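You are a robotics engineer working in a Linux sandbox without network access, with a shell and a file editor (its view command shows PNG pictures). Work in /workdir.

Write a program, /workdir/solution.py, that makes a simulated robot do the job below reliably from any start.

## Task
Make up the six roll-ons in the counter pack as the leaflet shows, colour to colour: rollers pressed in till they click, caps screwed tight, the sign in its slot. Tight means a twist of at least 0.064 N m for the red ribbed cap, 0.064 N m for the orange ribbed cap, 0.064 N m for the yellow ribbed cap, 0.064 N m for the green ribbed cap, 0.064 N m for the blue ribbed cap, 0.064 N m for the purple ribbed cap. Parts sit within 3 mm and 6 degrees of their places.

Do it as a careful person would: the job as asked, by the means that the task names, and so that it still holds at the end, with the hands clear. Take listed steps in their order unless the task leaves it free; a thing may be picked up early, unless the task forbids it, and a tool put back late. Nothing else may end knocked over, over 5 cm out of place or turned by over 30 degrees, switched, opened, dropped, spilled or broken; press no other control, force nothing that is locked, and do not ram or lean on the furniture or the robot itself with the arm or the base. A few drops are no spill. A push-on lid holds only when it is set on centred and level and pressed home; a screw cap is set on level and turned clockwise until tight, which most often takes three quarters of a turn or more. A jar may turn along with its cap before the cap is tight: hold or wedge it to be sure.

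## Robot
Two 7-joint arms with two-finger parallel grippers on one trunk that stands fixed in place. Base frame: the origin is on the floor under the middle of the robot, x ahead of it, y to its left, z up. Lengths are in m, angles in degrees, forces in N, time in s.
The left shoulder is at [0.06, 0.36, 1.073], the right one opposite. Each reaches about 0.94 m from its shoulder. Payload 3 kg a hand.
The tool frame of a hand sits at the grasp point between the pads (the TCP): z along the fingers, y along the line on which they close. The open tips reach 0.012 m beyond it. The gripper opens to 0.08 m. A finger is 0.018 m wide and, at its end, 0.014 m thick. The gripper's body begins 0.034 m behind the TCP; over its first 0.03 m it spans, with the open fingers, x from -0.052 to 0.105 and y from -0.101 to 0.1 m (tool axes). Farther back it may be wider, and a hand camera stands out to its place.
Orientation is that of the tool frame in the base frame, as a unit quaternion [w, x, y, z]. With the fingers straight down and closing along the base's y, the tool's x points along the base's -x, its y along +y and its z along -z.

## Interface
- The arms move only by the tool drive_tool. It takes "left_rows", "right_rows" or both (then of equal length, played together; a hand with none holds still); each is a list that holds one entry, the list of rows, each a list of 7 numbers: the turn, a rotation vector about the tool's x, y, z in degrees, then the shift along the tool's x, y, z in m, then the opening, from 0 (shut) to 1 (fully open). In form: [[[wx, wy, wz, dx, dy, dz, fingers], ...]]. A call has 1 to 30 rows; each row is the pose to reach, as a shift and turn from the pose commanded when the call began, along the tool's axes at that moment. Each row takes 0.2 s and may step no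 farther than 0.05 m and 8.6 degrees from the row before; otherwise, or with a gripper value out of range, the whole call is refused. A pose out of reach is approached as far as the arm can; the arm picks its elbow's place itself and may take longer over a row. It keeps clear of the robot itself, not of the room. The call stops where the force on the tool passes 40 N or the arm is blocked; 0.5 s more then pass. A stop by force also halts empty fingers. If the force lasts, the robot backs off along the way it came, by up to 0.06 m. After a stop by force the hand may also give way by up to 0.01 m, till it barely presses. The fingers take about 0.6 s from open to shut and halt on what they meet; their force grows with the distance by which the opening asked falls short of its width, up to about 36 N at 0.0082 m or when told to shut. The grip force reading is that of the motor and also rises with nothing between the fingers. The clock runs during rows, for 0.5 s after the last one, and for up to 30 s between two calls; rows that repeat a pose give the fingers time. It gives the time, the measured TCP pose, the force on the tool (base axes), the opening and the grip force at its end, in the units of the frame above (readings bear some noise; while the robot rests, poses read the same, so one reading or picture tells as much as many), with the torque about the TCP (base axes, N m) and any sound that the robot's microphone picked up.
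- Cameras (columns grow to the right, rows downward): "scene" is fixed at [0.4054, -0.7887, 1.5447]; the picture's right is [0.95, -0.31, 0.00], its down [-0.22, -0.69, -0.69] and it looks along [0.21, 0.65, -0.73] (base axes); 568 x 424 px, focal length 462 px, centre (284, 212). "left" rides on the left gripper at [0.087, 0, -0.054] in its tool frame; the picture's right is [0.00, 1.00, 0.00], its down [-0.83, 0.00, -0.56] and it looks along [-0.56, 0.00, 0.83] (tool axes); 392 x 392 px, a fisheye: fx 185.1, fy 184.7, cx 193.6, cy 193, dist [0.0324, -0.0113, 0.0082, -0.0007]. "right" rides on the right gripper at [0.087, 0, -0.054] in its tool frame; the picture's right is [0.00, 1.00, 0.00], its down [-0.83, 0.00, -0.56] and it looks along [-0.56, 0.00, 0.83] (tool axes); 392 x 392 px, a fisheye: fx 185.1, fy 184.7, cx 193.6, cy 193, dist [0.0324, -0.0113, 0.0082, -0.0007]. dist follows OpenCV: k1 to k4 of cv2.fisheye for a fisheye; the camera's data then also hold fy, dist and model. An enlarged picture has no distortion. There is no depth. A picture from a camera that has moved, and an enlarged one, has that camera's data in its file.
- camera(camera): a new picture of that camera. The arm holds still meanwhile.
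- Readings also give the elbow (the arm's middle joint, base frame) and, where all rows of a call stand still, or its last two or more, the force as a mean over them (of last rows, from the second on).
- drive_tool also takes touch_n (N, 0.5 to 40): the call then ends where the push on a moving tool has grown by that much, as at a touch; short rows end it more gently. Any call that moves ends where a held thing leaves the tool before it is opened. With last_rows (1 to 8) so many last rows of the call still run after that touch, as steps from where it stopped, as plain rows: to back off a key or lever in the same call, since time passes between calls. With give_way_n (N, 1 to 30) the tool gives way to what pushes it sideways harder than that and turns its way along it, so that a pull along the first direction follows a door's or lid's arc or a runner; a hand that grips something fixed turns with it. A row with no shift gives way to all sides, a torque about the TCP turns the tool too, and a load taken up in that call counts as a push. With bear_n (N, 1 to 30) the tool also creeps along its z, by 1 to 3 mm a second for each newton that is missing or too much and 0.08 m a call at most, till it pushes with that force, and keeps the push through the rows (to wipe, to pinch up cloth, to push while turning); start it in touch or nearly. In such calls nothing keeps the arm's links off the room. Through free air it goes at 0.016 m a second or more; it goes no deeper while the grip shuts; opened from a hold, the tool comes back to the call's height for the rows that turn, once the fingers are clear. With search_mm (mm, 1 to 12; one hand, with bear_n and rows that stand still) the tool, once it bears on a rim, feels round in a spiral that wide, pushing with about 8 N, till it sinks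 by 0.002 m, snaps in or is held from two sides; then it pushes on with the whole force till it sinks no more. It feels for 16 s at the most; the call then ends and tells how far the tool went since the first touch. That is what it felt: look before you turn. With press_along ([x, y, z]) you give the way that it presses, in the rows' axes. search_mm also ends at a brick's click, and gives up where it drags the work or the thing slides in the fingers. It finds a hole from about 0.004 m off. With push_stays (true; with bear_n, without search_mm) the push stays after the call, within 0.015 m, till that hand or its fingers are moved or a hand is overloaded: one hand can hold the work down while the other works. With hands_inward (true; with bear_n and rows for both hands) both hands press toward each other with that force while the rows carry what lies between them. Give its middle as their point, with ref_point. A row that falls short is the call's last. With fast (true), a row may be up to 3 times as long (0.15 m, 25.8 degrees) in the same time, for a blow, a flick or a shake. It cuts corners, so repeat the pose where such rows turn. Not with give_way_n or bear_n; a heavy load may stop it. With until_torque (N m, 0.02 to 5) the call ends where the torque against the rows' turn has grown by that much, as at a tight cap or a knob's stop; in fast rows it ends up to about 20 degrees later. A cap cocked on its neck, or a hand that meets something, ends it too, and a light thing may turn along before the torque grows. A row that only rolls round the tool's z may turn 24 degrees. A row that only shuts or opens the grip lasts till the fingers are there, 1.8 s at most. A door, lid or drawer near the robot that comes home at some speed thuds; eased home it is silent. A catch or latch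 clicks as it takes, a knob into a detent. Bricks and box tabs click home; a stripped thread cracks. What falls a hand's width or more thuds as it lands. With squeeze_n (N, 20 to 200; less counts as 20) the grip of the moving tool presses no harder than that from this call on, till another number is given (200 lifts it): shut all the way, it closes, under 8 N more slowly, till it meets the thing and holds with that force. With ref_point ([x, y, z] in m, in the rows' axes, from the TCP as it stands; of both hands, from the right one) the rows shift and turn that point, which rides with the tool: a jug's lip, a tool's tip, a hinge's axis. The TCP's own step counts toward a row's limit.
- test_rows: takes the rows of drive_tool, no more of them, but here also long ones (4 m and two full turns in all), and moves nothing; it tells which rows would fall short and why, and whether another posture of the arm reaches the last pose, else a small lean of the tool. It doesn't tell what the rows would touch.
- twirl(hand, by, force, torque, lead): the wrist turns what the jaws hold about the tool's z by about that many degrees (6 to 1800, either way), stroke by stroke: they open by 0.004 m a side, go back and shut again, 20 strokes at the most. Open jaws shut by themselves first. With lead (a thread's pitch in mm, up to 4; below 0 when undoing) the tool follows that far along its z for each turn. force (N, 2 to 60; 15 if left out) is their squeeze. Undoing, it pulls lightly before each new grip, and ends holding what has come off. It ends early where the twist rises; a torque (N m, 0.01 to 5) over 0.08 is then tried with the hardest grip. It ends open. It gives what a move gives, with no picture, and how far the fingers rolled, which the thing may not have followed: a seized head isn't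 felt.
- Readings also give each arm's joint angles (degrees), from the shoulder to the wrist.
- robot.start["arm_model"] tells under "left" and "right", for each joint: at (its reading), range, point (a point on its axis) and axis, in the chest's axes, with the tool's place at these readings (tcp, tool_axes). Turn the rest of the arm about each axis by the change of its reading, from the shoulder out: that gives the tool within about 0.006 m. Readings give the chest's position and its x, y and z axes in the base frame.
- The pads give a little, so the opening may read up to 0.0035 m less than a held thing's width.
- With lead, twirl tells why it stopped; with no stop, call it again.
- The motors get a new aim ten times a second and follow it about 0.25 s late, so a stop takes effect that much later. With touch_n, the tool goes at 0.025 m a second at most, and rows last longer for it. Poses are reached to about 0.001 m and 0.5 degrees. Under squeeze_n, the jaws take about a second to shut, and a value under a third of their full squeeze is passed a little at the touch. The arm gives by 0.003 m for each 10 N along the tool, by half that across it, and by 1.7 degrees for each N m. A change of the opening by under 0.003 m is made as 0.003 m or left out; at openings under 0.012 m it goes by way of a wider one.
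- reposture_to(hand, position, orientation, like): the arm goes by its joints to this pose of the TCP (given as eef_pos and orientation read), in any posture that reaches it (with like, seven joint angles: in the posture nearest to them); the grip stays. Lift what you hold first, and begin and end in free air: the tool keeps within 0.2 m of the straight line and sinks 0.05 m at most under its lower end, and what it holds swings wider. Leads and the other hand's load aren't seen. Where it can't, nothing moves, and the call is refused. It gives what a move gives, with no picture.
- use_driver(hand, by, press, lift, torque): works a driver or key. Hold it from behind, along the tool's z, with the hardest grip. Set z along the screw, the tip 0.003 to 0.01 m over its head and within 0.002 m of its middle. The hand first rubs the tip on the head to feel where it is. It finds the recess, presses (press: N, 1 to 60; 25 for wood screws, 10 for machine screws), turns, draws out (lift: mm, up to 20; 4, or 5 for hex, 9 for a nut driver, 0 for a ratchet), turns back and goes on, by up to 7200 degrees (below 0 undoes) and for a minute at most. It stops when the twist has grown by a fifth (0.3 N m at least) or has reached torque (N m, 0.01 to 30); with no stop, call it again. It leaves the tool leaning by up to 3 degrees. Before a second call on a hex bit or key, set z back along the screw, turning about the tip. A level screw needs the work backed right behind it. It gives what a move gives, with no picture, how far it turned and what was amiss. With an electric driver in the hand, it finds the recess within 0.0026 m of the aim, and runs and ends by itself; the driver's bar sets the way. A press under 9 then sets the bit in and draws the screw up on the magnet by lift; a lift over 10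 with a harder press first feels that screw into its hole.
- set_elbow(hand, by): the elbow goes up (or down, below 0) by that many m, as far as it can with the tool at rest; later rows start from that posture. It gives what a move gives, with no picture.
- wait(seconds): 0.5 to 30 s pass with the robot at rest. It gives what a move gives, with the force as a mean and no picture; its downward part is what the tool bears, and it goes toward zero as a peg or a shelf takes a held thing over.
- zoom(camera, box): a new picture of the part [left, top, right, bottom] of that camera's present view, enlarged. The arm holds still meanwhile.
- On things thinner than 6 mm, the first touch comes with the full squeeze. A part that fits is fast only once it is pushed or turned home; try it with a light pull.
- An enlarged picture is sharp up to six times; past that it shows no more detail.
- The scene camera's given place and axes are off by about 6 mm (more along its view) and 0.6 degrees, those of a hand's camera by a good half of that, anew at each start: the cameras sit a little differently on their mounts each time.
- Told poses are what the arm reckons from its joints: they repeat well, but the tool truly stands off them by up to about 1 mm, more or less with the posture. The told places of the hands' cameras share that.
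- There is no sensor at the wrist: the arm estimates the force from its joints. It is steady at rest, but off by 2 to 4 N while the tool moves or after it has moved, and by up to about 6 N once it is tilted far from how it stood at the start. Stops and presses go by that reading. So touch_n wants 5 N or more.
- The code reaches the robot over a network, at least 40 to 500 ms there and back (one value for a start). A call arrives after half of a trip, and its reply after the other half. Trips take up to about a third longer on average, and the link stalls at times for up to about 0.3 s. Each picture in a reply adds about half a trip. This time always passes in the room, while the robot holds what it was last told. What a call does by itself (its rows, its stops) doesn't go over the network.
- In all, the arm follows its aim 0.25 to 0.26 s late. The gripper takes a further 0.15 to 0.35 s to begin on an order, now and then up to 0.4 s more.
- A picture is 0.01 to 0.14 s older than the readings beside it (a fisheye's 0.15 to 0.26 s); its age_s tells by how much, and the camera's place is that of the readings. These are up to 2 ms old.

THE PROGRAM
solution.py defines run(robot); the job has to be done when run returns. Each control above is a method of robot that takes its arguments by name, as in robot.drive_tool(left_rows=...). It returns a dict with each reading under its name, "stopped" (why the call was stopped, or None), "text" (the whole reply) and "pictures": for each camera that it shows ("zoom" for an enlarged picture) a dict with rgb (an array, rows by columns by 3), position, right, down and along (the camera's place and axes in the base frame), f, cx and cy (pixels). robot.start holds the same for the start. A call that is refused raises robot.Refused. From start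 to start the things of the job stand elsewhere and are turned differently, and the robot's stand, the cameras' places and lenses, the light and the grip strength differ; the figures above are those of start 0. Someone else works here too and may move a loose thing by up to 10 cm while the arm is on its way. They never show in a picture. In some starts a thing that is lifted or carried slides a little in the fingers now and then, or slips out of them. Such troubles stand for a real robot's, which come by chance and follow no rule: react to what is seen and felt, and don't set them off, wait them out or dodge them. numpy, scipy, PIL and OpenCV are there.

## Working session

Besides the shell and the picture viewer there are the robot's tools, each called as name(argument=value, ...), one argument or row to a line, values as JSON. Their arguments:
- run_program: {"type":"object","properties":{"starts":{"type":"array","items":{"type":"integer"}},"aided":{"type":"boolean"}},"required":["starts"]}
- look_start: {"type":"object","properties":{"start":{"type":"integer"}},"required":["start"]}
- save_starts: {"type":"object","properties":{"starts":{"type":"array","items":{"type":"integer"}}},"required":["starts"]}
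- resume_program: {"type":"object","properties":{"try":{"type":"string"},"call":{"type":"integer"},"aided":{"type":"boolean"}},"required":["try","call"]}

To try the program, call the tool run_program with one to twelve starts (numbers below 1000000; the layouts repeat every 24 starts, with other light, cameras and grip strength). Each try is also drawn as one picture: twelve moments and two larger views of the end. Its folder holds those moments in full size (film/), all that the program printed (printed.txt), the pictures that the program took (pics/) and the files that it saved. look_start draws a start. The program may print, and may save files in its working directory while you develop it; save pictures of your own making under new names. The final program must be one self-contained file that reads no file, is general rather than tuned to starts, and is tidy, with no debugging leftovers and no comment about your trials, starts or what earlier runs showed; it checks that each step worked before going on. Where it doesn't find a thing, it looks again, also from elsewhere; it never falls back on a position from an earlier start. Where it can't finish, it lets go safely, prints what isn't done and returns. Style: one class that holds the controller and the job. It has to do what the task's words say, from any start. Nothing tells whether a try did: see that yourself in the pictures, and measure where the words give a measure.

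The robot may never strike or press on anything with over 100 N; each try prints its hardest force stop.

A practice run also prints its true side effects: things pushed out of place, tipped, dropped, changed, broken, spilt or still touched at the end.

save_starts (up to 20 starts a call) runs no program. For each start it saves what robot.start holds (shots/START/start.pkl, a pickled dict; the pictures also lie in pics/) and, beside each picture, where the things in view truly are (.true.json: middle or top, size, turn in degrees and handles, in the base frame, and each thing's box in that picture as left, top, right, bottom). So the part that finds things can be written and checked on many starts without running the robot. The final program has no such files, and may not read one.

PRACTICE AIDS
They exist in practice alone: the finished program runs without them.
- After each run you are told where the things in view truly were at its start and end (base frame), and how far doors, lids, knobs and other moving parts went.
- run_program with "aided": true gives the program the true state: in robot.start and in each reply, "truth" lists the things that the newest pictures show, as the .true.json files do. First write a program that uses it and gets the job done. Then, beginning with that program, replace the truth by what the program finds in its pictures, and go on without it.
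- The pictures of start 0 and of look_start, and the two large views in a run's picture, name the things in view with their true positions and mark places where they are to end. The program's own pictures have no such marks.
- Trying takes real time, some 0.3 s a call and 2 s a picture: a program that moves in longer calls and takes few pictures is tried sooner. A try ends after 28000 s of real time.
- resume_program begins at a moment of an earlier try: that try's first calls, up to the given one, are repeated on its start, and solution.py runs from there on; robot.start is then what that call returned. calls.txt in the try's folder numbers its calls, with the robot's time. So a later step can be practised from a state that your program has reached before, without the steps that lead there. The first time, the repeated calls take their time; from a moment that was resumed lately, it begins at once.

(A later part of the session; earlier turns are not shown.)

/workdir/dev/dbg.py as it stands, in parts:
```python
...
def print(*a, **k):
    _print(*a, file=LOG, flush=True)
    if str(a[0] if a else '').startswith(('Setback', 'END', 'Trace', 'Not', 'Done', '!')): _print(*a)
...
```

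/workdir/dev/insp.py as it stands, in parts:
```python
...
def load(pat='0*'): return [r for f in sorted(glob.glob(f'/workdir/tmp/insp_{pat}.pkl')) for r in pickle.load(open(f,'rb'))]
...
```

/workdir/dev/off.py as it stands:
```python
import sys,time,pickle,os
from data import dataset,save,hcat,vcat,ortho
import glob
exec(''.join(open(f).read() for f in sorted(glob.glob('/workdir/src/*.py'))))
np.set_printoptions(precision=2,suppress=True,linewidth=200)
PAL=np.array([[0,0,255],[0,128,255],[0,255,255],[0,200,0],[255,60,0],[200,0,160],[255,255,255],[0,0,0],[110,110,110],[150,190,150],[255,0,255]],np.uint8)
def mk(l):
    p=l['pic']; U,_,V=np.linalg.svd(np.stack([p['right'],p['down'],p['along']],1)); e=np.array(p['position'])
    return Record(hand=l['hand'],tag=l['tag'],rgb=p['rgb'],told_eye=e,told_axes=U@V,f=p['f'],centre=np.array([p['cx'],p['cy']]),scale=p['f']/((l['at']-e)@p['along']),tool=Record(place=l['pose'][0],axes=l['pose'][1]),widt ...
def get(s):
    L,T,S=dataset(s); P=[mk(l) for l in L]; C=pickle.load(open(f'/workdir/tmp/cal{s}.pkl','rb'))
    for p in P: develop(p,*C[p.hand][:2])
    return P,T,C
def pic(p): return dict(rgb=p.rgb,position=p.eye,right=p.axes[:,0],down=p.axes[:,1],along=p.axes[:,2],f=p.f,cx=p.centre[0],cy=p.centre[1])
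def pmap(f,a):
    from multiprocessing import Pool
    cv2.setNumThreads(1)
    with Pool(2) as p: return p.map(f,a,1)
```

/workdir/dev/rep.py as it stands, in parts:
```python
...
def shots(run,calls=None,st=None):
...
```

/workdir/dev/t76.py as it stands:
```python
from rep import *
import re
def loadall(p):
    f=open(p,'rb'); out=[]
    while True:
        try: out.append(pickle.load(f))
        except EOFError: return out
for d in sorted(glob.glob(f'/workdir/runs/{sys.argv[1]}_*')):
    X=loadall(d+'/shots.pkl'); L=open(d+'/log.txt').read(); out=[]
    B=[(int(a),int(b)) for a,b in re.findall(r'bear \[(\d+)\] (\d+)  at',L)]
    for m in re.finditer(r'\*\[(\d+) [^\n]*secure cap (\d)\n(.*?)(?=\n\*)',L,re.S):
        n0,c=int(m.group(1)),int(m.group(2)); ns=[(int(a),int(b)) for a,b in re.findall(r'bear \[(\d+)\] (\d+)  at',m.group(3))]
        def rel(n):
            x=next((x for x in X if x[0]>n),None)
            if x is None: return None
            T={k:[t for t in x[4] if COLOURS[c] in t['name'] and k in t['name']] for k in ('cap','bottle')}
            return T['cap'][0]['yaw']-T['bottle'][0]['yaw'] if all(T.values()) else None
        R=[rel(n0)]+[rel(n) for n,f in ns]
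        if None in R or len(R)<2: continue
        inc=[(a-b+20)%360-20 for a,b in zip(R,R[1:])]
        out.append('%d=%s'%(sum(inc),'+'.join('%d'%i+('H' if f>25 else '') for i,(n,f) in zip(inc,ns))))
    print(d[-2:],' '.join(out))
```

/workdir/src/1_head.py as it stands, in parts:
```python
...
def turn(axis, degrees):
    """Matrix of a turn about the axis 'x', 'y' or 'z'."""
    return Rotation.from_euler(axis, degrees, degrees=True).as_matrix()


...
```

run_program(
  starts=[48,52,53,54,57,59,60,63,65,67,69,70],
  aided=true,
)

```text
start 48: the program ran to its end; ended at 3432 s after 1668 calls; force stops 0; side effects: none; picture: runs/053_start48/film.png
truly, at the start (base frame, m): counter pack middle [0.683, -0.067, 0.755], turned 71.0 degrees; red slim bottle middle [0.76, 0.17, 0.756], turned 178.0 degrees; orange slim bottle middle [0.611, 0.29, 0.778], turned -165.0 degrees; yellow slim bottle middle [0.762, 0.332, 0.778], turned 135.0 degrees; green slim bottle middle [0.608, 0.369, 0.778], turned 92.0 degrees; blue slim bottle middle [0.546, 0.139, 0.772], turned 137.0 degrees; purple slim bottle middle [0.721, 0.117, 0.757], turned -21.0 degrees; black sign middle [0.813, 0.259, 0.805], turned -89.0 degrees; roller plug middle [0.594, -0.321, 0.753], turned 84.0 degrees; red ribbed cap middle [0.579, -0.463, 0.756], turned -164.0 degrees; roller plug middle [0.826, -0.223, 0.747], turned 122.0 degrees; orange ribbed cap middle [0.731, -0.475, 0.757], turned -111.0 degrees; roller plug middle [0.545, -0.249, 0.747], turned 64.0 degrees; yellow ribbed cap middle [0.659, -0.223, 0.75], turned 170.0 degrees; roller plug middle [0.676, -0.274, 0.753], turned -108.0 degrees; green ribbed cap middle [0.811, -0.517, 0.75], turned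 95.0 degrees
truly, at the end (base frame, m): counter pack middle [0.659, -0.043, 0.755], turned 73.0 degrees; red slim bottle middle [0.627, -0.098, 0.778], turned -96.0 degrees; orange slim bottle middle [0.646, -0.039, 0.778], turned 41.0 degrees; yellow slim bottle middle [0.664, 0.021, 0.778], turned -15.0 degrees; green slim bottle middle [0.675, -0.112, 0.778], turned -62.0 degrees; blue slim bottle middle [0.693, -0.053, 0.778], turned -4.0 degrees; purple slim bottle middle [0.712, 0.006, 0.778], turned -113.0 degrees; black sign middle [0.611, -0.028, 0.807], turned 73.0 degrees; roller plug middle [0.712, 0.006, 0.813], turned 130.0 degrees; red ribbed cap middle [0.627, -0.098, 0.814], turned 7.0 degrees; orange ribbed cap middle [0.646, -0.039, 0.814], turned 11.0 degrees; roller plug middle [0.693, -0.053, 0.813], turned 19.0 degrees; yellow ribbed cap middle [0.664, 0.021, 0.814], turned 20.0 degrees; roller plug middle [0.646, -0.039, 0.813], turned -28.0 degrees; green ribbed cap middle [0.675, -0.112, 0.814], turned 9.0 degrees; blue ribbed cap middle [0.693, -0.053, 0.814], turned 7.0 degrees
Done.
END 1668 calls t 3431.8 cpu 171 done 18 fast 18 sign True

start 52: the program ran to its end; ended at 3284 s after 1589 calls; force stops 0; side effects: none; picture: runs/053_start52/film.png
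truly, at the start (base frame, m): counter pack middle [0.79, 0.041, 0.755], turned 71.0 degrees; red slim bottle middle [0.768, 0.399, 0.778], turned 54.0 degrees; orange slim bottle middle [0.64, 0.255, 0.778], turned -142.0 degrees; yellow slim bottle middle [0.807, 0.271, 0.778], turned 71.0 degrees; green slim bottle middle [0.657, 0.553, 0.75], turned -174.0 degrees; blue slim bottle middle [0.62, 0.378, 0.778], turned 84.0 degrees; purple slim bottle middle [0.544, 0.336, 0.772], turned 176.0 degrees; black sign middle [0.813, 0.377, 0.805], turned -88.0 degrees; roller plug middle [0.607, -0.11, 0.753], turned 28.0 degrees; red ribbed cap middle [0.861, -0.141, 0.75], turned -15.0 degrees; orange ribbed cap middle [0.651, -0.336, 0.757], turned 52.0 degrees; roller plug middle [0.654, -0.168, 0.753], turned -17.0 degrees; yellow ribbed cap middle [0.762, -0.185, 0.757], turned -67.0 degrees; roller plug middle [0.543, -0.266, 0.747], turned 175.0 degrees; green ribbed cap middle [0.596, -0.163, 0.757], turned -117.0 degrees; roller plug middle [0.535, -0.072, 0.747], turned 88.0 degrees
truly, at the end (base frame, m): counter pack middle [0.637, 0.028, 0.755], turned 72.0 degrees; red slim bottle middle [0.604, -0.026, 0.778], turned 82.0 degrees; orange slim bottle middle [0.623, 0.032, 0.778], turned 72.0 degrees; yellow slim bottle middle [0.643, 0.091, 0.778], turned -99.0 degrees; green slim bottle middle [0.652, -0.042, 0.778], turned -168.0 degrees; blue slim bottle middle [0.671, 0.017, 0.778], turned -60.0 degrees; purple slim bottle middle [0.691, 0.076, 0.778], turned 105.0 degrees; black sign middle [0.592, 0.044, 0.807], turned 72.0 degrees; roller plug middle [0.691, 0.076, 0.813], turned 22.0 degrees; red ribbed cap middle [0.604, -0.026, 0.814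], turned -46.0 degrees; orange ribbed cap middle [0.623, 0.032, 0.814], turned 14.0 degrees; yellow ribbed cap middle [0.643, 0.091, 0.814], turned 23.0 degrees; roller plug middle [0.604, -0.026, 0.813], turned 4.0 degrees; green ribbed cap middle [0.652, -0.042, 0.814], turned -16.0 degrees; roller plug middle [0.652, -0.042, 0.813], turned -45.0 degrees; blue ribbed cap middle [0.671, 0.017, 0.814], turned -11.0 degrees
!  sight pack err [-2.2 -0.8] 0.3 moved [1.1 1.3] 0.0 HELD plug [ 3.1  0.  -2.8] tilt 1 (est 0)
Done.
END 1589 calls t 3284.1 cpu 235 done 18 fast 18 sign True

start 53: the program ran to its end; ended at 4383 s after 1995 calls; force stops 0; side effects: none; picture: runs/053_start53/film.png
truly, at the start (base frame, m): counter pack middle [0.648, 0.12, 0.755], turned 166.0 degrees; red slim bottle middle [0.649, 0.31, 0.75], turned -14.0 degrees; orange slim bottle middle [0.728, 0.286, 0.772], turned -41.0 degrees; yellow slim bottle middle [0.607, 0.417, 0.756], turned -17.0 degrees; green slim bottle middle [0.891, 0.393, 0.75], turned -105.0 degrees; blue slim bottle middle [0.651, 0.542, 0.778], turned 43.0 degrees; purple slim bottle middle [0.641, 0.462, 0.778], turned 46.0 degrees; black sign middle [0.82, 0.445, 0.805], turned -104.0 degrees; roller plug middle [0.725, -0.064, 0.753], turned -62.0 degrees; red ribbed cap middle [0.861, -0.267, 0.751], turned -24.0 degrees; roller plug middle [0.644, -0.03, 0.747], turned 141.0 degrees; orange ribbed cap middle [0.595, -0.082, 0.756], turned -9.0 degrees; roller plug middle [0.763, -0.06, 0.753], turned -176.0 degrees; yellow ribbed cap middle [0.754, -0.215, 0.757], turned -116.0 degrees; roller plug middle [0.902, -0.194, 0.747], turned 17.0 degrees; green ribbed cap middle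 [0.816, -0.15, 0.757], turned 107.0 degrees
truly, at the end (base frame, m): counter pack middle [0.627, 0.059, 0.755], turned 165.0 degrees; red slim bottle middle [0.684, 0.03, 0.778], turned -82.0 degrees; orange slim bottle middle [0.623, 0.045, 0.778], turned 167.0 degrees; yellow slim bottle middle [0.564, 0.061, 0.778], turned 87.0 degrees; green slim bottle middle [0.696, 0.078, 0.778], turned 140.0 degrees; blue slim bottle middle [0.636, 0.094, 0.778], turned -103.0 degrees; purple slim bottle middle [0.576, 0.109, 0.778], turned -108.0 degrees; black sign middle [0.615, 0.009, 0.807], turned 165.0 degrees; red ribbed cap middle [0.684, 0.03, 0.814], turned 109.0 degrees; orange ribbed cap middle [0.623, 0.045, 0.814], turned -127.0 degrees; yellow ribbed cap middle [0.564, 0.061, 0.814], turned 19.0 degrees; green ribbed cap middle [0.696, 0.078, 0.814], turned 76.0 degrees; roller plug middle [0.684, 0.03, 0.813], turned 51.0 degrees; blue ribbed cap middle [0.636, 0.094, 0.814], turned 50.0 degrees; purple ribbed cap middle [0.576, 0.109, 0.814], turned 26.0 degrees; roll-on parts board middle [0.722, 0.47, 0.754], turned -104.0 degrees
Done.
END 1995 calls t 4382.5 cpu 372 done 18 fast 18 sign True

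start 54: the program ran to its end; ended at 4242 s after 2255 calls; force stops 0; side effects: none; picture: runs/053_start54/film.png
truly, at the start (base frame, m): counter pack middle [0.814, 0.097, 0.755], turned 147.0 degrees; red slim bottle middle [0.811, 0.377, 0.778], turned 23.0 degrees; orange slim bottle middle [0.642, 0.428, 0.778], turned -108.0 degrees; yellow slim bottle middle [0.707, 0.237, 0.75], turned 171.0 degrees; green slim bottle middle [0.628, 0.362, 0.778], turned -59.0 degrees; blue slim bottle middle [0.776, 0.29, 0.778], turned 56.0 degrees; purple slim bottle middle [0.651, 0.319, 0.778], turned -105.0 degrees; black sign middle [0.857, 0.388, 0.805], turned -98.0 degrees; roller plug middle [0.744, -0.117, 0.747], turned -25.0 degrees; red ribbed cap middle [0.782, -0.293, 0.757], turned -56.0 degrees; roller plug middle [0.74, -0.418, 0.747], turned 96.0 degrees; orange ribbed cap middle [0.636, -0.28, 0.757], turned 167.0 degrees; roller plug middle [0.841, -0.225, 0.753], turned -64.0 degrees; yellow ribbed cap middle [0.649, -0.337, 0.757], turned 146.0 degrees; roller plug middle [0.776, -0.169, 0.753], turned -88.0 degrees; green ribbed cap middle [0.859, -0.333, 0.757], turned -135.0 degrees
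truly, at the end (base frame, m): counter pack middle [0.689, 0.032, 0.755], turned 146.0 degrees; red slim bottle middle [0.732, -0.014, 0.778], turned -152.0 degrees; orange slim bottle middle [0.681, 0.021, 0.778], turned 108.0 degrees; yellow slim bottle middle [0.63, 0.056, 0.778], turned 140.0 degrees; green slim bottle middle [0.761, 0.027, 0.778], turned -165.0 degrees; blue slim bottle middle [0.71, 0.062, 0.778], turned -113.0 degrees; purple slim bottle middle [0.659, 0.097, 0.778], turned 88.0 degrees; black sign middle [0.662, -0.008, 0.807], turned 146.0 degrees; roller plug middle [0.681, 0.021, 0.813], turned -141.0 degrees; red ribbed cap middle [0.732, -0.014, 0.814], turned -14.0 degrees; roller plug middle [0.732, -0.014, 0.813], turned -39.0 degrees; orange ribbed cap middle [0.681, 0.021, 0.814], turned -11.0 degrees; roller plug middle [0.63, 0.056, 0.813], turned -9.0 degrees; yellow ribbed cap middle [0.63, 0.056, 0.814], turned -13.0 degrees; roller plug middle [0.761, 0.027, 0.813], turned 31.0 degrees; green ribbed cap middle [0.761, 0.027, 0.814], turned 21.0 degrees
Done.
END 2255 calls t 4241.5 cpu 219 done 18 fast 18 sign True

start 57: the program ran to its end; ended at 4225 s after 2066 calls; force stops 0; side effects: none; picture: runs/053_start57/film.png
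truly, at the start (base frame, m): counter pack middle [0.791, 0.166, 0.755], turned -11.0 degrees; red slim bottle middle [0.716, 0.543, 0.778], turned -151.0 degrees; orange slim bottle middle [0.63, 0.445, 0.778], turned 167.0 degrees; yellow slim bottle middle [0.887, 0.287, 0.772], turned 26.0 degrees; green slim bottle middle [0.596, 0.365, 0.772], turned -33.0 degrees; blue slim bottle middle [0.665, 0.548, 0.756], turned 90.0 degrees; purple slim bottle middle [0.654, 0.342, 0.778], turned -97.0 degrees; black sign middle [0.851, 0.435, 0.805], turned -90.0 degrees; roller plug middle [0.774, -0.262, 0.753], turned 83.0 degrees; red ribbed cap middle [0.595, -0.155, 0.75], turned 123.0 degrees; roller plug middle [0.614, -0.033, 0.747], turned -13.0 degrees; orange ribbed cap middle [0.803, -0.009, 0.751], turned 56.0 degrees; roller plug middle [0.635, -0.148, 0.753], turned -15.0 degrees; yellow ribbed cap middle [0.684, -0.065, 0.757], turned -66.0 degrees; roller plug middle [0.861, -0.025, 0.747], turned 157.0 degrees; green ribbed cap middle [0.783, -0.1, 0.757], turned -63.0 degrees
truly, at the end (base frame, m): counter pack middle [0.685, 0.053, 0.755], turned -12.0 degrees; red slim bottle middle [0.627, 0.08, 0.778], turned 73.0 degrees; orange slim bottle middle [0.688, 0.067, 0.778], turned 164.0 degrees; yellow slim bottle middle [0.749, 0.053, 0.778], turned 91.0 degrees; green slim bottle middle [0.617, 0.031, 0.778], turned -130.0 degrees; blue slim bottle middle [0.678, 0.018, 0.778], turned -140.0 degrees; purple slim bottle middle [0.738, 0.005, 0.778], turned 157.0 degrees; black sign middle [0.695, 0.101, 0.807], turned -12.0 degrees; roller plug middle [0.678, 0.018, 0.813], turned -3.0 degrees; red ribbed cap middle [0.627, 0.08, 0.814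], turned 56.0 degrees; roller plug middle [0.688, 0.067, 0.813], turned 20.0 degrees; orange ribbed cap middle [0.688, 0.067, 0.814], turned -159.0 degrees; roller plug middle [0.617, 0.031, 0.813], turned 12.0 degrees; yellow ribbed cap middle [0.749, 0.053, 0.814], turned -69.0 degrees; green ribbed cap middle [0.617, 0.031, 0.814], turned -11.0 degrees; roller plug middle [0.738, 0.005, 0.813], turned -61.0 degrees
Setback: the plug has moved.
Done.
END 2066 calls t 4225.2 cpu 269 done 18 fast 18 sign True

start 59: the program ran to its end; ended at 3519 s after 1823 calls; force stops 0; side effects: none; picture: runs/053_start59/film.png
truly, at the start (base frame, m): counter pack middle [0.689, 0.195, 0.755], turned -174.0 degrees; red slim bottle middle [0.784, 0.6, 0.778], turned -129.0 degrees; orange slim bottle middle [0.862, 0.399, 0.772], turned -170.0 degrees; yellow slim bottle middle [0.862, 0.452, 0.772], turned 23.0 degrees; green slim bottle middle [0.604, 0.553, 0.756], turned -174.0 degrees; blue slim bottle middle [0.758, 0.515, 0.778], turned -173.0 degrees; purple slim bottle middle [0.578, 0.346, 0.782], turned 99.0 degrees; black sign middle [0.79, 0.485, 0.805], turned -87.0 degrees; roller plug middle [0.609, -0.124, 0.753], turned -98.0 degrees; red ribbed cap middle [0.7, -0.284, 0.75], turned -131.0 degrees; roller plug middle [0.68, 0.019, 0.747], turned 123.0 degrees; orange ribbed cap middle [0.744, -0.021, 0.757], turned -105.0 degrees; roller plug middle [0.696, -0.021, 0.753], turned -1.0 degrees; yellow ribbed cap middle [0.873, -0.02, 0.75], turned -171.0 degrees; roller plug middle [0.754, 0.017, 0.747], turned 79.0 degrees; green ribbed cap middle [0.741, -0.073, 0.757], turned -43.0 degrees
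truly, at the end (base frame, m): counter pack middle [0.629, 0.108, 0.755], turned -173.0 degrees; red slim bottle middle [0.693, 0.102, 0.778], turned 152.0 degrees; orange slim bottle middle [0.631, 0.094, 0.778], turned -172.0 degrees; yellow slim bottle middle [0.57, 0.087, 0.778], turned -117.0 degrees; green slim bottle middle [0.686, 0.151, 0.778], turned 100.0 degrees; blue slim bottle middle [0.625, 0.144, 0.778], turned 48.0 degrees; purple slim bottle middle [0.563, 0.136, 0.778], turned 110.0 degrees; black sign middle [0.636, 0.059, 0.807], turned -173.0 degrees; roller plug middle [0.563, 0.136, 0.813], turned -9.0 degrees; red ribbed cap middle [0.693, 0.102, 0.814], turned -5.0 degrees; roller plug middle [0.686, 0.151, 0.813], turned 27.0 degrees; orange ribbed cap middle [0.631, 0.094, 0.814], turned 20.0 degrees; roller plug middle [0.693, 0.102, 0.813], turned 14.0 degrees; yellow ribbed cap middle [0.57, 0.087, 0.814], turned 15.0 degrees; roller plug middle [0.57, 0.087, 0.813], turned -16.0 degrees; green ribbed cap middle [0.686, 0.151, 0.814], turned 57.0 degrees
Done.
END 1823 calls t 3519.4 cpu 263 done 18 fast 18 sign True

start 60: the program ran to its end; ended at 3993 s after 2135 calls; force stops 0; side effects: none; picture: runs/053_start60/film.png
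truly, at the start (base frame, m): counter pack middle [0.768, 0.141, 0.755], turned 167.0 degrees; red slim bottle middle [0.862, 0.426, 0.772], turned 135.0 degrees; orange slim bottle middle [0.574, 0.29, 0.772], turned 22.0 degrees; yellow slim bottle middle [0.757, 0.551, 0.778], turned 132.0 degrees; green slim bottle middle [0.682, 0.46, 0.778], turned -171.0 degrees; blue slim bottle middle [0.628, 0.256, 0.75], turned 12.0 degrees; purple slim bottle middle [0.777, 0.289, 0.772], turned 119.0 degrees; black sign middle [0.801, 0.435, 0.805], turned -90.0 degrees; roller plug middle [0.773, -0.228, 0.753], turned -22.0 degrees; red ribbed cap middle [0.619, -0.097, 0.757], turned 119.0 degrees; roller plug middle [0.811, -0.032, 0.747], turned 89.0 degrees; orange ribbed cap middle [0.794, -0.124, 0.757], turned 133.0 degrees; roller plug middle [0.624, -0.177, 0.753], turned -78.0 degrees; yellow ribbed cap middle [0.754, -0.022, 0.75], turned 148.0 degrees; green ribbed cap middle [0.617, -0.268, 0.757], turned -101.0 degrees; roller plug middle [0.692, -0.093, 0.753], turned -30.0 degrees
truly, at the end (base frame, m): counter pack middle [0.626, 0.063, 0.755], turned 164.0 degrees; red slim bottle middle [0.682, 0.032, 0.778], turned 168.0 degrees; orange slim bottle middle [0.622, 0.05, 0.778], turned -137.0 degrees; yellow slim bottle middle [0.562, 0.067, 0.778], turned -27.0 degrees; green slim bottle middle [0.696, 0.08, 0.778], turned 139.0 degrees; blue slim bottle middle [0.637, 0.098, 0.778], turned -5.0 degrees; purple slim bottle middle [0.576, 0.115, 0.778], turned -47.0 degrees; black sign middle [0.613, 0.017, 0.807], turned 164.0 degrees; roller plug middle [0.622, 0.05, 0.813], turned -16.0 degrees; red ribbed cap middle [0.682, 0.032, 0.814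], turned 7.0 degrees; roller plug middle [0.562, 0.067, 0.813], turned 35.0 degrees; orange ribbed cap middle [0.622, 0.05, 0.814], turned -43.0 degrees; roller plug middle [0.682, 0.032, 0.813], turned 15.0 degrees; yellow ribbed cap middle [0.562, 0.067, 0.814], turned 14.0 degrees; green ribbed cap middle [0.696, 0.08, 0.814], turned 51.0 degrees; roller plug middle [0.637, 0.098, 0.813], turned 20.0 degrees
Setback: the bottle slipped out of the fingers.
!  sight pack err [0.  0.4] -0.4 moved [ 0.1 -0.4] -0.1 HELD bottle [9.5 0.  0.6] tilt 15 (est 0)
Setback: the plug slipped out of the fingers.
Done.
END 2135 calls t 3993.3 cpu 366 done 18 fast 18 sign True

start 63: the program ran to its end; ended at 3528 s after 1688 calls; force stops 0; side effects: none; picture: runs/053_start63/film.png
truly, at the start (base frame, m): counter pack middle [0.783, 0.155, 0.755], turned -174.0 degrees; red slim bottle middle [0.614, 0.497, 0.778], turned 46.0 degrees; orange slim bottle middle [0.629, 0.418, 0.778], turned -111.0 degrees; yellow slim bottle middle [0.743, 0.519, 0.778], turned -127.0 degrees; green slim bottle middle [0.805, 0.425, 0.778], turned 173.0 degrees; blue slim bottle middle [0.779, 0.271, 0.757], turned -15.0 degrees; purple slim bottle middle [0.702, 0.58, 0.772], turned -150.0 degrees; black sign middle [0.839, 0.422, 0.805], turned -84.0 degrees; roller plug middle [0.735, -0.077, 0.753], turned -29.0 degrees; red ribbed cap middle [0.652, -0.14, 0.757], turned 154.0 degrees; roller plug middle [0.792, -0.14, 0.753], turned 83.0 degrees; orange ribbed cap middle [0.815, -0.22, 0.757], turned 96.0 degrees; roller plug middle [0.652, -0.29, 0.753], turned 20.0 degrees; yellow ribbed cap middle [0.857, -0.163, 0.757], turned -175.0 degrees;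 roller plug middle [0.603, -0.244, 0.747], turned -71.0 degrees; green ribbed cap middle [0.92, -0.224, 0.751], turned -15.0 degrees
truly, at the end (base frame, m): counter pack middle [0.679, 0.036, 0.755], turned -176.0 degrees; red slim bottle middle [0.742, 0.027, 0.778], turned -80.0 degrees; orange slim bottle middle [0.681, 0.022, 0.778], turned 128.0 degrees; yellow slim bottle middle [0.619, 0.018, 0.778], turned -171.0 degrees; green slim bottle middle [0.738, 0.076, 0.778], turned 24.0 degrees; blue slim bottle middle [0.677, 0.072, 0.778], turned 82.0 degrees; purple slim bottle middle [0.615, 0.068, 0.778], turned 66.0 degrees; black sign middle [0.683, -0.012, 0.807], turned -176.0 degrees; roller plug middle [0.615, 0.068, 0.813], turned -3.0 degrees; red ribbed cap middle [0.742, 0.027, 0.814], turned 140.0 degrees; roller plug middle [0.619, 0.018, 0.813], turned 7.0 degrees; orange ribbed cap middle [0.681, 0.022, 0.814], turned 76.0 degrees; roller plug middle [0.742, 0.027, 0.813], turned -6.0 degrees; yellow ribbed cap middle [0.619, 0.018, 0.814], turned 46.0 degrees; roller plug middle [0.677, 0.072, 0.813], turned -29.0 degrees; green ribbed cap middle [0.738, 0.076, 0.814], turned -36.0 degrees
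Done.
END 1688 calls t 3527.7 cpu 239 done 18 fast 18 sign True

start 65: the program ran to its end; ended at 3521 s after 1916 calls; force stops 0; side effects: none; picture: runs/053_start65/film.png
truly, at the start (base frame, m): counter pack middle [0.781, 0.227, 0.755], turned -176.0 degrees; red slim bottle middle [0.746, 0.56, 0.778], turned -83.0 degrees; orange slim bottle middle [0.573, 0.356, 0.782], turned -67.0 degrees; yellow slim bottle middle [0.682, 0.63, 0.772], turned 172.0 degrees; green slim bottle middle [0.766, 0.374, 0.778], turned 10.0 degrees; blue slim bottle middle [0.588, 0.464, 0.778], turned -174.0 degrees; purple slim bottle middle [0.75, 0.519, 0.778], turned 175.0 degrees; black sign middle [0.801, 0.485, 0.805], turned -90.0 degrees; roller plug middle [0.656, -0.089, 0.753], turned 74.0 degrees; red ribbed cap middle [0.712, 0.006, 0.756], turned 167.0 degrees; roller plug middle [0.694, -0.243, 0.747], turned -4.0 degrees; orange ribbed cap middle [0.6, -0.223, 0.756], turned -91.0 degrees; roller plug middle [0.587, -0.07, 0.753], turned -14.0 degrees; yellow ribbed cap middle [0.857, -0.208, 0.75], turned -60.0 degrees; roller plug middle [0.606, -0.133, 0.753], turned -4.0 degrees; green ribbed cap middle [0.659, 0.001, 0.757], turned 136.0 degrees
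truly, at the end (base frame, m): counter pack middle [0.624, 0.114, 0.755], turned -175.0 degrees; red slim bottle middle [0.687, 0.105, 0.778], turned -178.0 degrees; orange slim bottle middle [0.625, 0.1, 0.778], turned -61.0 degrees; yellow slim bottle middle [0.563, 0.095, 0.778], turned 126.0 degrees; green slim bottle middle [0.683, 0.155, 0.778], turned -44.0 degrees; blue slim bottle middle [0.621, 0.149, 0.778], turned -133.0 degrees; purple slim bottle middle [0.559, 0.145, 0.778], turned 45.0 degrees; black sign middle [0.628, 0.067, 0.807], turned -175.0 degrees; roller plug middle [0.687, 0.105, 0.813], turned 21.0 degrees; red ribbed cap middle [0.687, 0.105, 0.814], turned 22.0 degrees; orange ribbed cap middle [0.625, 0.1, 0.814], turned 25.0 degrees; roller plug middle [0.563, 0.095, 0.813], turned -17.0 degrees; yellow ribbed cap middle [0.563, 0.095, 0.814], turned 50.0 degrees; roller plug middle [0.559, 0.145, 0.813], turned 60.0 degrees; green ribbed cap middle [0.683, 0.155, 0.814], turned 28.0 degrees; roller plug middle [0.625, 0.1, 0.813], turned 165.0 degrees
Setback: the plug has moved.
Done.
END 1916 calls t 3521.1 cpu 249 done 18 fast 18 sign True

start 67: the program ran to its end; ended at 3578 s after 1754 calls; force stops 0; side effects: none; picture: runs/053_start67/film.png
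truly, at the start (base frame, m): counter pack middle [0.754, 0.124, 0.755], turned -58.0 degrees; red slim bottle middle [0.613, 0.296, 0.782], turned -81.0 degrees; orange slim bottle middle [0.592, 0.578, 0.75], turned -170.0 degrees; yellow slim bottle middle [0.646, 0.383, 0.778], turned -118.0 degrees; green slim bottle middle [0.658, 0.591, 0.75], turned 10.0 degrees; blue slim bottle middle [0.627, 0.472, 0.778], turned 40.0 degrees; purple slim bottle middle [0.639, 0.428, 0.778], turned -38.0 degrees; black sign middle [0.827, 0.444, 0.805], turned -80.0 degrees; roller plug middle [0.725, 0.012, 0.747], turned 87.0 degrees; red ribbed cap middle [0.816, 0.029, 0.751], turned 68.0 degrees; roller plug middle [0.739, -0.325, 0.747], turned 73.0 degrees; orange ribbed cap middle [0.593, -0.208, 0.757], turned -107.0 degrees; roller plug middle [0.545, -0.228, 0.747], turned -143.0 degrees; yellow ribbed cap middle [0.804, -0.278, 0.757], turned 169.0 degrees; roller plug middle [0.555, -0.011, 0.747], turned 23.0 degrees; green ribbed cap middle [0.719, -0.269, 0.757], turned -174.0 degrees
truly, at the end (base frame, m): counter pack middle [0.669, 0.121, 0.755], turned -55.0 degrees; red slim bottle middle [0.646, 0.18, 0.778], turned -71.0 degrees; orange slim bottle middle [0.68, 0.129, 0.778], turned 162.0 degrees; yellow slim bottle middle [0.716, 0.078, 0.778], turned -70.0 degrees; green slim bottle middle [0.604, 0.152, 0.778], turned 153.0 degrees; blue slim bottle middle [0.64, 0.101, 0.778], turned -162.0 degrees; purple slim bottle middle [0.674, 0.05, 0.778], turned 136.0 degrees; black sign middle [0.71, 0.149, 0.807], turned -56.0 degrees; red ribbed cap middle [0.646, 0.18, 0.814], turned 89.0 degrees; roller plug middle [0.64, 0.101, 0.813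], turned -26.0 degrees; orange ribbed cap middle [0.68, 0.129, 0.814], turned 23.0 degrees; roller plug middle [0.646, 0.18, 0.813], turned 76.0 degrees; yellow ribbed cap middle [0.716, 0.078, 0.814], turned -3.0 degrees; roller plug middle [0.674, 0.05, 0.813], turned -160.0 degrees; green ribbed cap middle [0.604, 0.152, 0.814], turned -5.0 degrees; blue ribbed cap middle [0.64, 0.101, 0.814], turned 83.0 degrees
Setback: the plug has moved.
Done.
END 1754 calls t 3578.0 cpu 186 done 18 fast 18 sign True

start 69: the program ran to its end; ended at 3368 s after 1675 calls; force stops 0; side effects: none; picture: runs/053_start69/film.png
truly, at the start (base frame, m): counter pack middle [0.685, 0.074, 0.755], turned -161.0 degrees; red slim bottle middle [0.687, 0.361, 0.778], turned 13.0 degrees; orange slim bottle middle [0.762, 0.353, 0.778], turned 3.0 degrees; yellow slim bottle middle [0.79, 0.221, 0.778], turned -29.0 degrees; green slim bottle middle [0.611, 0.409, 0.778], turned 104.0 degrees; blue slim bottle middle [0.546, 0.32, 0.772], turned 49.0 degrees; purple slim bottle middle [0.682, 0.482, 0.772], turned 177.0 degrees; black sign middle [0.801, 0.335, 0.805], turned -90.0 degrees; roller plug middle [0.821, -0.27, 0.753], turned -151.0 degrees; red ribbed cap middle [0.811, -0.329, 0.757], turned -130.0 degrees; roller plug middle [0.772, -0.38, 0.753], turned 158.0 degrees; orange ribbed cap middle [0.58, -0.375, 0.757], turned -172.0 degrees; roller plug middle [0.786, -0.198, 0.753], turned -156.0 degrees; yellow ribbed cap middle [0.776, -0.124, 0.75], turned 13.0 degrees; roller plug middle [0.594, -0.329, 0.753], turned 81.0 degrees; green ribbed cap middle [0.824, -0.381, 0.757], turned 179.0 degrees
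truly, at the end (base frame, m): counter pack middle [0.629, 0.03, 0.755], turned -159.0 degrees; red slim bottle middle [0.692, 0.04, 0.778], turned -35.0 degrees; orange slim bottle middle [0.634, 0.017, 0.778], turned 56.0 degrees; yellow slim bottle middle [0.577, -0.005, 0.778], turned 17.0 degrees; green slim bottle middle [0.674, 0.086, 0.778], turned 131.0 degrees; blue slim bottle middle [0.616, 0.064, 0.778], turned -105.0 degrees; purple slim bottle middle [0.559, 0.041, 0.778], turned 18.0 degrees; black sign middle [0.647, -0.015, 0.807], turned -159.0 degrees; roller plug middle [0.616, 0.064, 0.813], turned -2.0 degrees; red ribbed cap middle [0.692, 0.04, 0.814], turned 30.0 degrees; roller plug middle [0.559, 0.041, 0.813], turned -10.0 degrees; orange ribbed cap middle [0.634, 0.017, 0.814], turned -76.0 degrees; roller plug middle [0.634, 0.017, 0.813], turned 2.0 degrees; yellow ribbed cap middle [0.577, -0.005, 0.814], turned 11.0 degrees; roller plug middle [0.674, 0.086, 0.813], turned -7.0 degrees; green ribbed cap middle [0.674, 0.086, 0.814], turned -108.0 degrees
Setback: the plug has moved.
Done.
END 1675 calls t 3367.7 cpu 158 done 18 fast 18 sign True

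start 70: the program ran to its end; ended at 3697 s after 1861 calls; force stops 0; side effects: none; picture: runs/053_start70/film.png
truly, at the start (base frame, m): counter pack middle [0.722, 0.121, 0.755], turned 54.0 degrees; red slim bottle middle [0.871, 0.553, 0.75], turned -89.0 degrees; orange slim bottle middle [0.652, 0.313, 0.756], turned 55.0 degrees; yellow slim bottle middle [0.77, 0.427, 0.778], turned 162.0 degrees; green slim bottle middle [0.685, 0.575, 0.778], turned -97.0 degrees; blue slim bottle middle [0.587, 0.359, 0.778], turned -129.0 degrees; purple slim bottle middle [0.852, 0.292, 0.772], turned 83.0 degrees; black sign middle [0.799, 0.474, 0.805], turned -85.0 degrees; roller plug middle [0.589, -0.07, 0.753], turned -33.0 degrees; red ribbed cap middle [0.871, -0.057, 0.751], turned -4.0 degrees; roller plug middle [0.642, -0.035, 0.747], turned -179.0 degrees; orange ribbed cap middle [0.545, 0.027, 0.75], turned -88.0 degrees; roller plug middle [0.705, -0.334, 0.747], turned -70.0 degrees; yellow ribbed cap middle [0.651, -0.344, 0.751], turned -132.0 degrees; roller plug middle [0.782, -0.153, 0.753], turned -121.0 degrees; green ribbed cap middle [0.86, -0.173, 0.751], turned -20.0 degrees
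truly, at the end (base frame, m): counter pack middle [0.63, 0.126, 0.755], turned 52.0 degrees; orange slim bottle middle [0.619, 0.134, 0.778], turned -176.0 degrees; yellow slim bottle middle [0.657, 0.183, 0.778], turned -23.0 degrees; green slim bottle middle [0.62, 0.054, 0.778], turned 90.0 degrees; blue slim bottle middle [0.659, 0.103, 0.778], turned 71.0 degrees; purple slim bottle middle [0.697, 0.152, 0.778], turned -119.0 degrees; black sign middle [0.59, 0.156, 0.807], turned 52.0 degrees; roller plug middle [0.657, 0.183, 0.813], turned -119.0 degrees; red ribbed cap middle [0.581, 0.086, 0.814], turned 138.0 degrees; roller plug middle [0.697, 0.152, 0.813], turned 20.0 degrees; orange ribbed cap middle [0.619, 0.134, 0.814], turned 22.0 degrees; roller plug middle [0.581, 0.086, 0.813], turned 131.0 degrees; yellow ribbed cap middle [0.657, 0.183, 0.814], turned 166.0 degrees; roller plug middle [0.659, 0.103, 0.813], turned -4.0 degrees; green ribbed cap middle [0.62, 0.054, 0.814], turned -43.0 degrees; roller plug middle [0.619, 0.134, 0.813], turned -155.0 degrees
Setback: the cap slipped out of the fingers.
Done.
END 1861 calls t 3697.2 cpu 221 done 18 fast 18 sign True
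```

```bash
cd /workdir/dev; export OMP_NUM_THREADS=1 OPENBLAS_NUM_THREADS=1; cat > t77.py <<'E'
from rep import *
def loadall(p):
    f=open(p,'rb'); out=[]
    while True:
        try: out.append(pickle.load(f))
        except EOFError: return out
for d in sorted(glob.glob(f'/workdir/runs/{sys.argv[1]}_*')):
    X=loadall(d+'/shots.pkl')[-48:]; T={}
    for x in X:
        for t in x[4]: T[t['name']]=t
    s=[t for n,t in T.items() if 'sign' in n][0]; p=T['counter pack']
    e=(np.array(s['centre'])-p['centre'])@turn('z',p['yaw'])*1e3-[0,49,52.5]
    if abs(e).max()<50: print(d[-2:],e.round(1),s['tilt'],s['yaw']-p['yaw'],'| bt',max(t['tilt'] for n,t in T.items() if 'bottle' in n),'ct',max(t['tilt'] for n,t in T.items() if 'cap' in n), end=' ;; ')
E
python3 t77.py "05[23]" | fold -w 200; echo; python3 t76.py 053 | sed 's/=[0-9+H]*//g' | tr '\n' ';'; grep -c inland ../runs/053*/log.txt | sed 's/.*://' | tr '\n' ' '; grep -h "set_aside\|came along" ../runs/053*/log.txt | wc -l
```

```text
49 [-0.3  0.3 -0.5] 0 0.0 | bt 0 ct 0 ;; 50 [-0.8  1.7 -0.5] 1 0.0 | bt 0 ct 0 ;; 51 [-0.1  0.2 -0.5] 0 1.0 | bt 0 ct 0 ;; 55 [-0.3  0.3 -0.5] 1 0.0 | bt 0 ct 0 ;; 58 [ 0.6  1.2 -0.5] 1 0.0 | bt 0 ct 
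0 ;; 61 [ 0.7  1.8 -0.5] 2 0.0 | bt 0 ct 0 ;; 62 [ 0.8  1.1 -0.5] 2 0.0 | bt 0 ct 0 ;; 64 [-0.4  0.1 -0.5] 0 0.0 | bt 0 ct 0 ;; 66 [-0.   1.7 -0.5] 1 0.0 | bt 0 ct 0 ;; 68 [ 0.5 -0.7 -0.5] 1 -1.0 | bt
 0 ct 0 ;; 48 [ 0.3  1.3 -0.5] 1 0.0 | bt 0 ct 0 ;; 52 [ 1.3 -1.3 -0.5] 2 0.0 | bt 0 ct 0 ;; 53 [-1.3  2.4 -0.5] 2 0.0 | bt 0 ct 0 ;; 54 [ 0.  -0.7 -0.5] 0 0.0 | bt 0 ct 0 ;; 57 [-0.2  0.  -0.5] 0 0.0
 | bt 0 ct 0 ;; 59 [-1.   0.5 -0.5] 1 0.0 | bt 0 ct 0 ;; 60 [-0.2 -1.2 -0.5] 2 0.0 | bt 0 ct 0 ;; 63 [-0.6 -0.8 -0.5] 1 0.0 | bt 0 ct 0 ;; 65 [ 0.1 -1.8 -0.5] 2 0.0 | bt 0 ct 0 ;; 67 [ 0.6  0.6 -0.5] 
0 -1.0 | bt 0 ct 0 ;; 69 [-0.7 -0.5 -0.5] 1 0.0 | bt 0 ct 0 ;; 70 [-1.   1.  -0.5] 2 0.0 | bt 0 ct 0 ;; 
48 720 719 720 720;52 720 721 720 720;53 720 720 720 720;54 719 719 719 720;57 721 720 720 721;59 720 720 720 721;60 720 719 720 720;63 721 720 720 720;65 720 721 720 720;67 721 720 721 720;69 719 720 719 720;70 720 720 720 720;7 5 1 6 6 4 6 6 7 6 4 5 1
```

View /workdir/runs/053_start53/film.png

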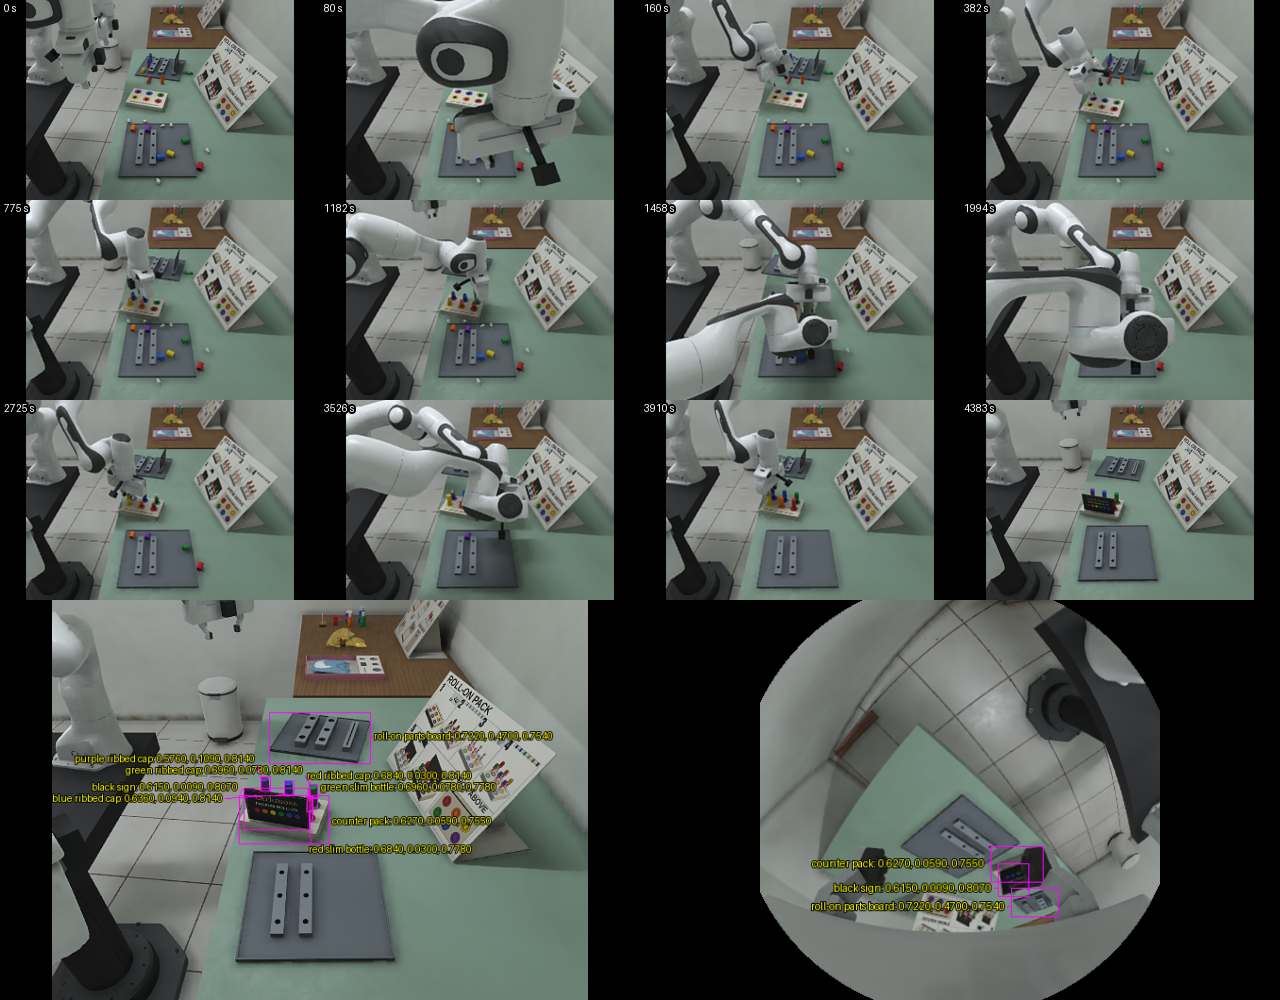

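```bash
cd /workdir; export OMP_NUM_THREADS=1 OPENBLAS_NUM_THREADS=1; cp -r src tmp/src_053; python3 dev/build.py final; cat > dev/lint.py <<'E'
import ast,re,collections
s=open('/workdir/solution.py').read(); t=ast.parse(s)
for i,l in enumerate(s.split('\n'),1):
    if len(l)>120 or l!=l.rstrip(): print('long',i,len(l),l.strip()[:60])
loads=collections.Counter(n.id for n in ast.walk(t) if isinstance(n,ast.Name) and isinstance(n.ctx,ast.Load))
attrs=collections.Counter(n.attr for n in ast.walk(t) if isinstance(n,ast.Attribute) and isinstance(n.ctx,ast.Load))
top=set()
for n in t.body:
    if isinstance(n,(ast.FunctionDef,ast.ClassDef)): top.add(n.name)
    elif isinstance(n,ast.Assign): top|={x.id for a in n.targets for x in ast.walk(a) if isinstance(x,ast.Name)}
    elif isinstance(n,(ast.Import,ast.ImportFrom)): top|={a.asname or a.name for a in n.names}
print('unused top',[x for x in top if not loads[x]])
import builtins
for f in ast.walk(t):
    if isinstance(f,ast.FunctionDef):
        st={n.id for n in ast.walk(f) if isinstance(n,ast.Name) and isinstance(n.ctx,ast.Store)}|{a.arg for g in ast.walk(f) if isinstance(g,(ast.FunctionDef,ast.Lambda)) for a in g.args.args+[x for x in (g.args.vararg,g.args.kwarg) if x]}
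        ld={n.id for n in ast.walk(f) if isinstance(n,ast.Name) and isinstance(n.ctx,ast.Load)}
        u=st-ld-{'_','self'}; sh=st&(top|set(dir(builtins)))-{'_'}
        if u or sh: print(f.name,'unused',u or '', 'shadows',sh or '')
print('unused methods',[f.name for c in t.body if isinstance(c,ast.ClassDef) for f in c.body if isinstance(f,ast.FunctionDef) and not attrs[f.name]])
kw={k.arg for n in ast.walk(t) if isinstance(n,ast.Call) and getattr(n.func,'id','') in('Record','altered') for k in n.keywords}|{n.attr for n in ast.walk(t) if isinstance(n,ast.Attribute) and isinstance(n.ctx,ast.Store)}
print('unused fields',[k for k in kw if k and not attrs[k]])
print('no doc',[f.name for f in ast.walk(t) if isinstance(f,ast.FunctionDef) and not ast.get_docstring(f) and f.end_lineno-f.lineno>5])
print(len(s.split('\n')),'lines')
E
python3 dev/lint.py; tail -4 src/1_head.py; cat dev/build.py
```

```text
long 71 122 SIGN_PLAY = np.array([[1, 0, 0, 0, 0, 0], [0, 1, 0, 0, 0, 0]
long 531 121 tones = cv2.GaussianBlur(np.log(shot.rgb.astype(np.float32) 
long 829 121 aims = [(way, merit - discredit(point, axes, room.failures),
unused top ['run']
outline unused  shadows {'reach'}
match unused  shadows {'best'}
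find_near unused  shadows {'attitude'}
unused methods ['__init__']
unused fields []
no doc ['__init__', 'put_sign_back', 'slide_tray', 'return_trays', 'take_sign', 'run', 'dullness', 'enters']
1928 lines
    plan = cv2.GaussianBlur(plan_view(shots, PACK_TOP)[..., :6].copy(), (0, 0), 1.5)
    score, pose = match(plan, rings, np.repeat(range(6), 8), np.arange(0.52, 0.95, 0.008),
                        np.arange(-0.35, 0.5, 0.008), np.arange(-180, 180, 8))
    return level_pose(*pose, PACK_TOP) if score > 0.15 else None
"""build.py final | dbg [main.py] [RUNDIRPREFIX call]"""
import sys,glob,pickle,base64
src=''.join(open(f).read() for f in sorted(glob.glob('/workdir/src/*.py')))
if sys.argv[1]!='final':
    main=open(sys.argv[2]).read() if len(sys.argv)>2 and sys.argv[2]!='-' else 'def main(job): job.run()\n'
    st,n='',0
    if len(sys.argv)>3:
        f=open(glob.glob(f'/workdir/runs/{sys.argv[3]}')[0]+'/states.pkl','rb'); n=int(sys.argv[4]); S={}
        while True:
            try: k,v=pickle.load(f); S.setdefault(k,v)
            except EOFError: break
        st=base64.b64encode(pickle.dumps(S[n])).decode()
    src+=f'\nSTATE={st!r}\nN0={n}\nVERB=False\nPAD=0\n'+open('/workdir/dev/dbg.py').read()+main
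open('/workdir/solution.py','w').write(src); compile(src,'s','exec')
```

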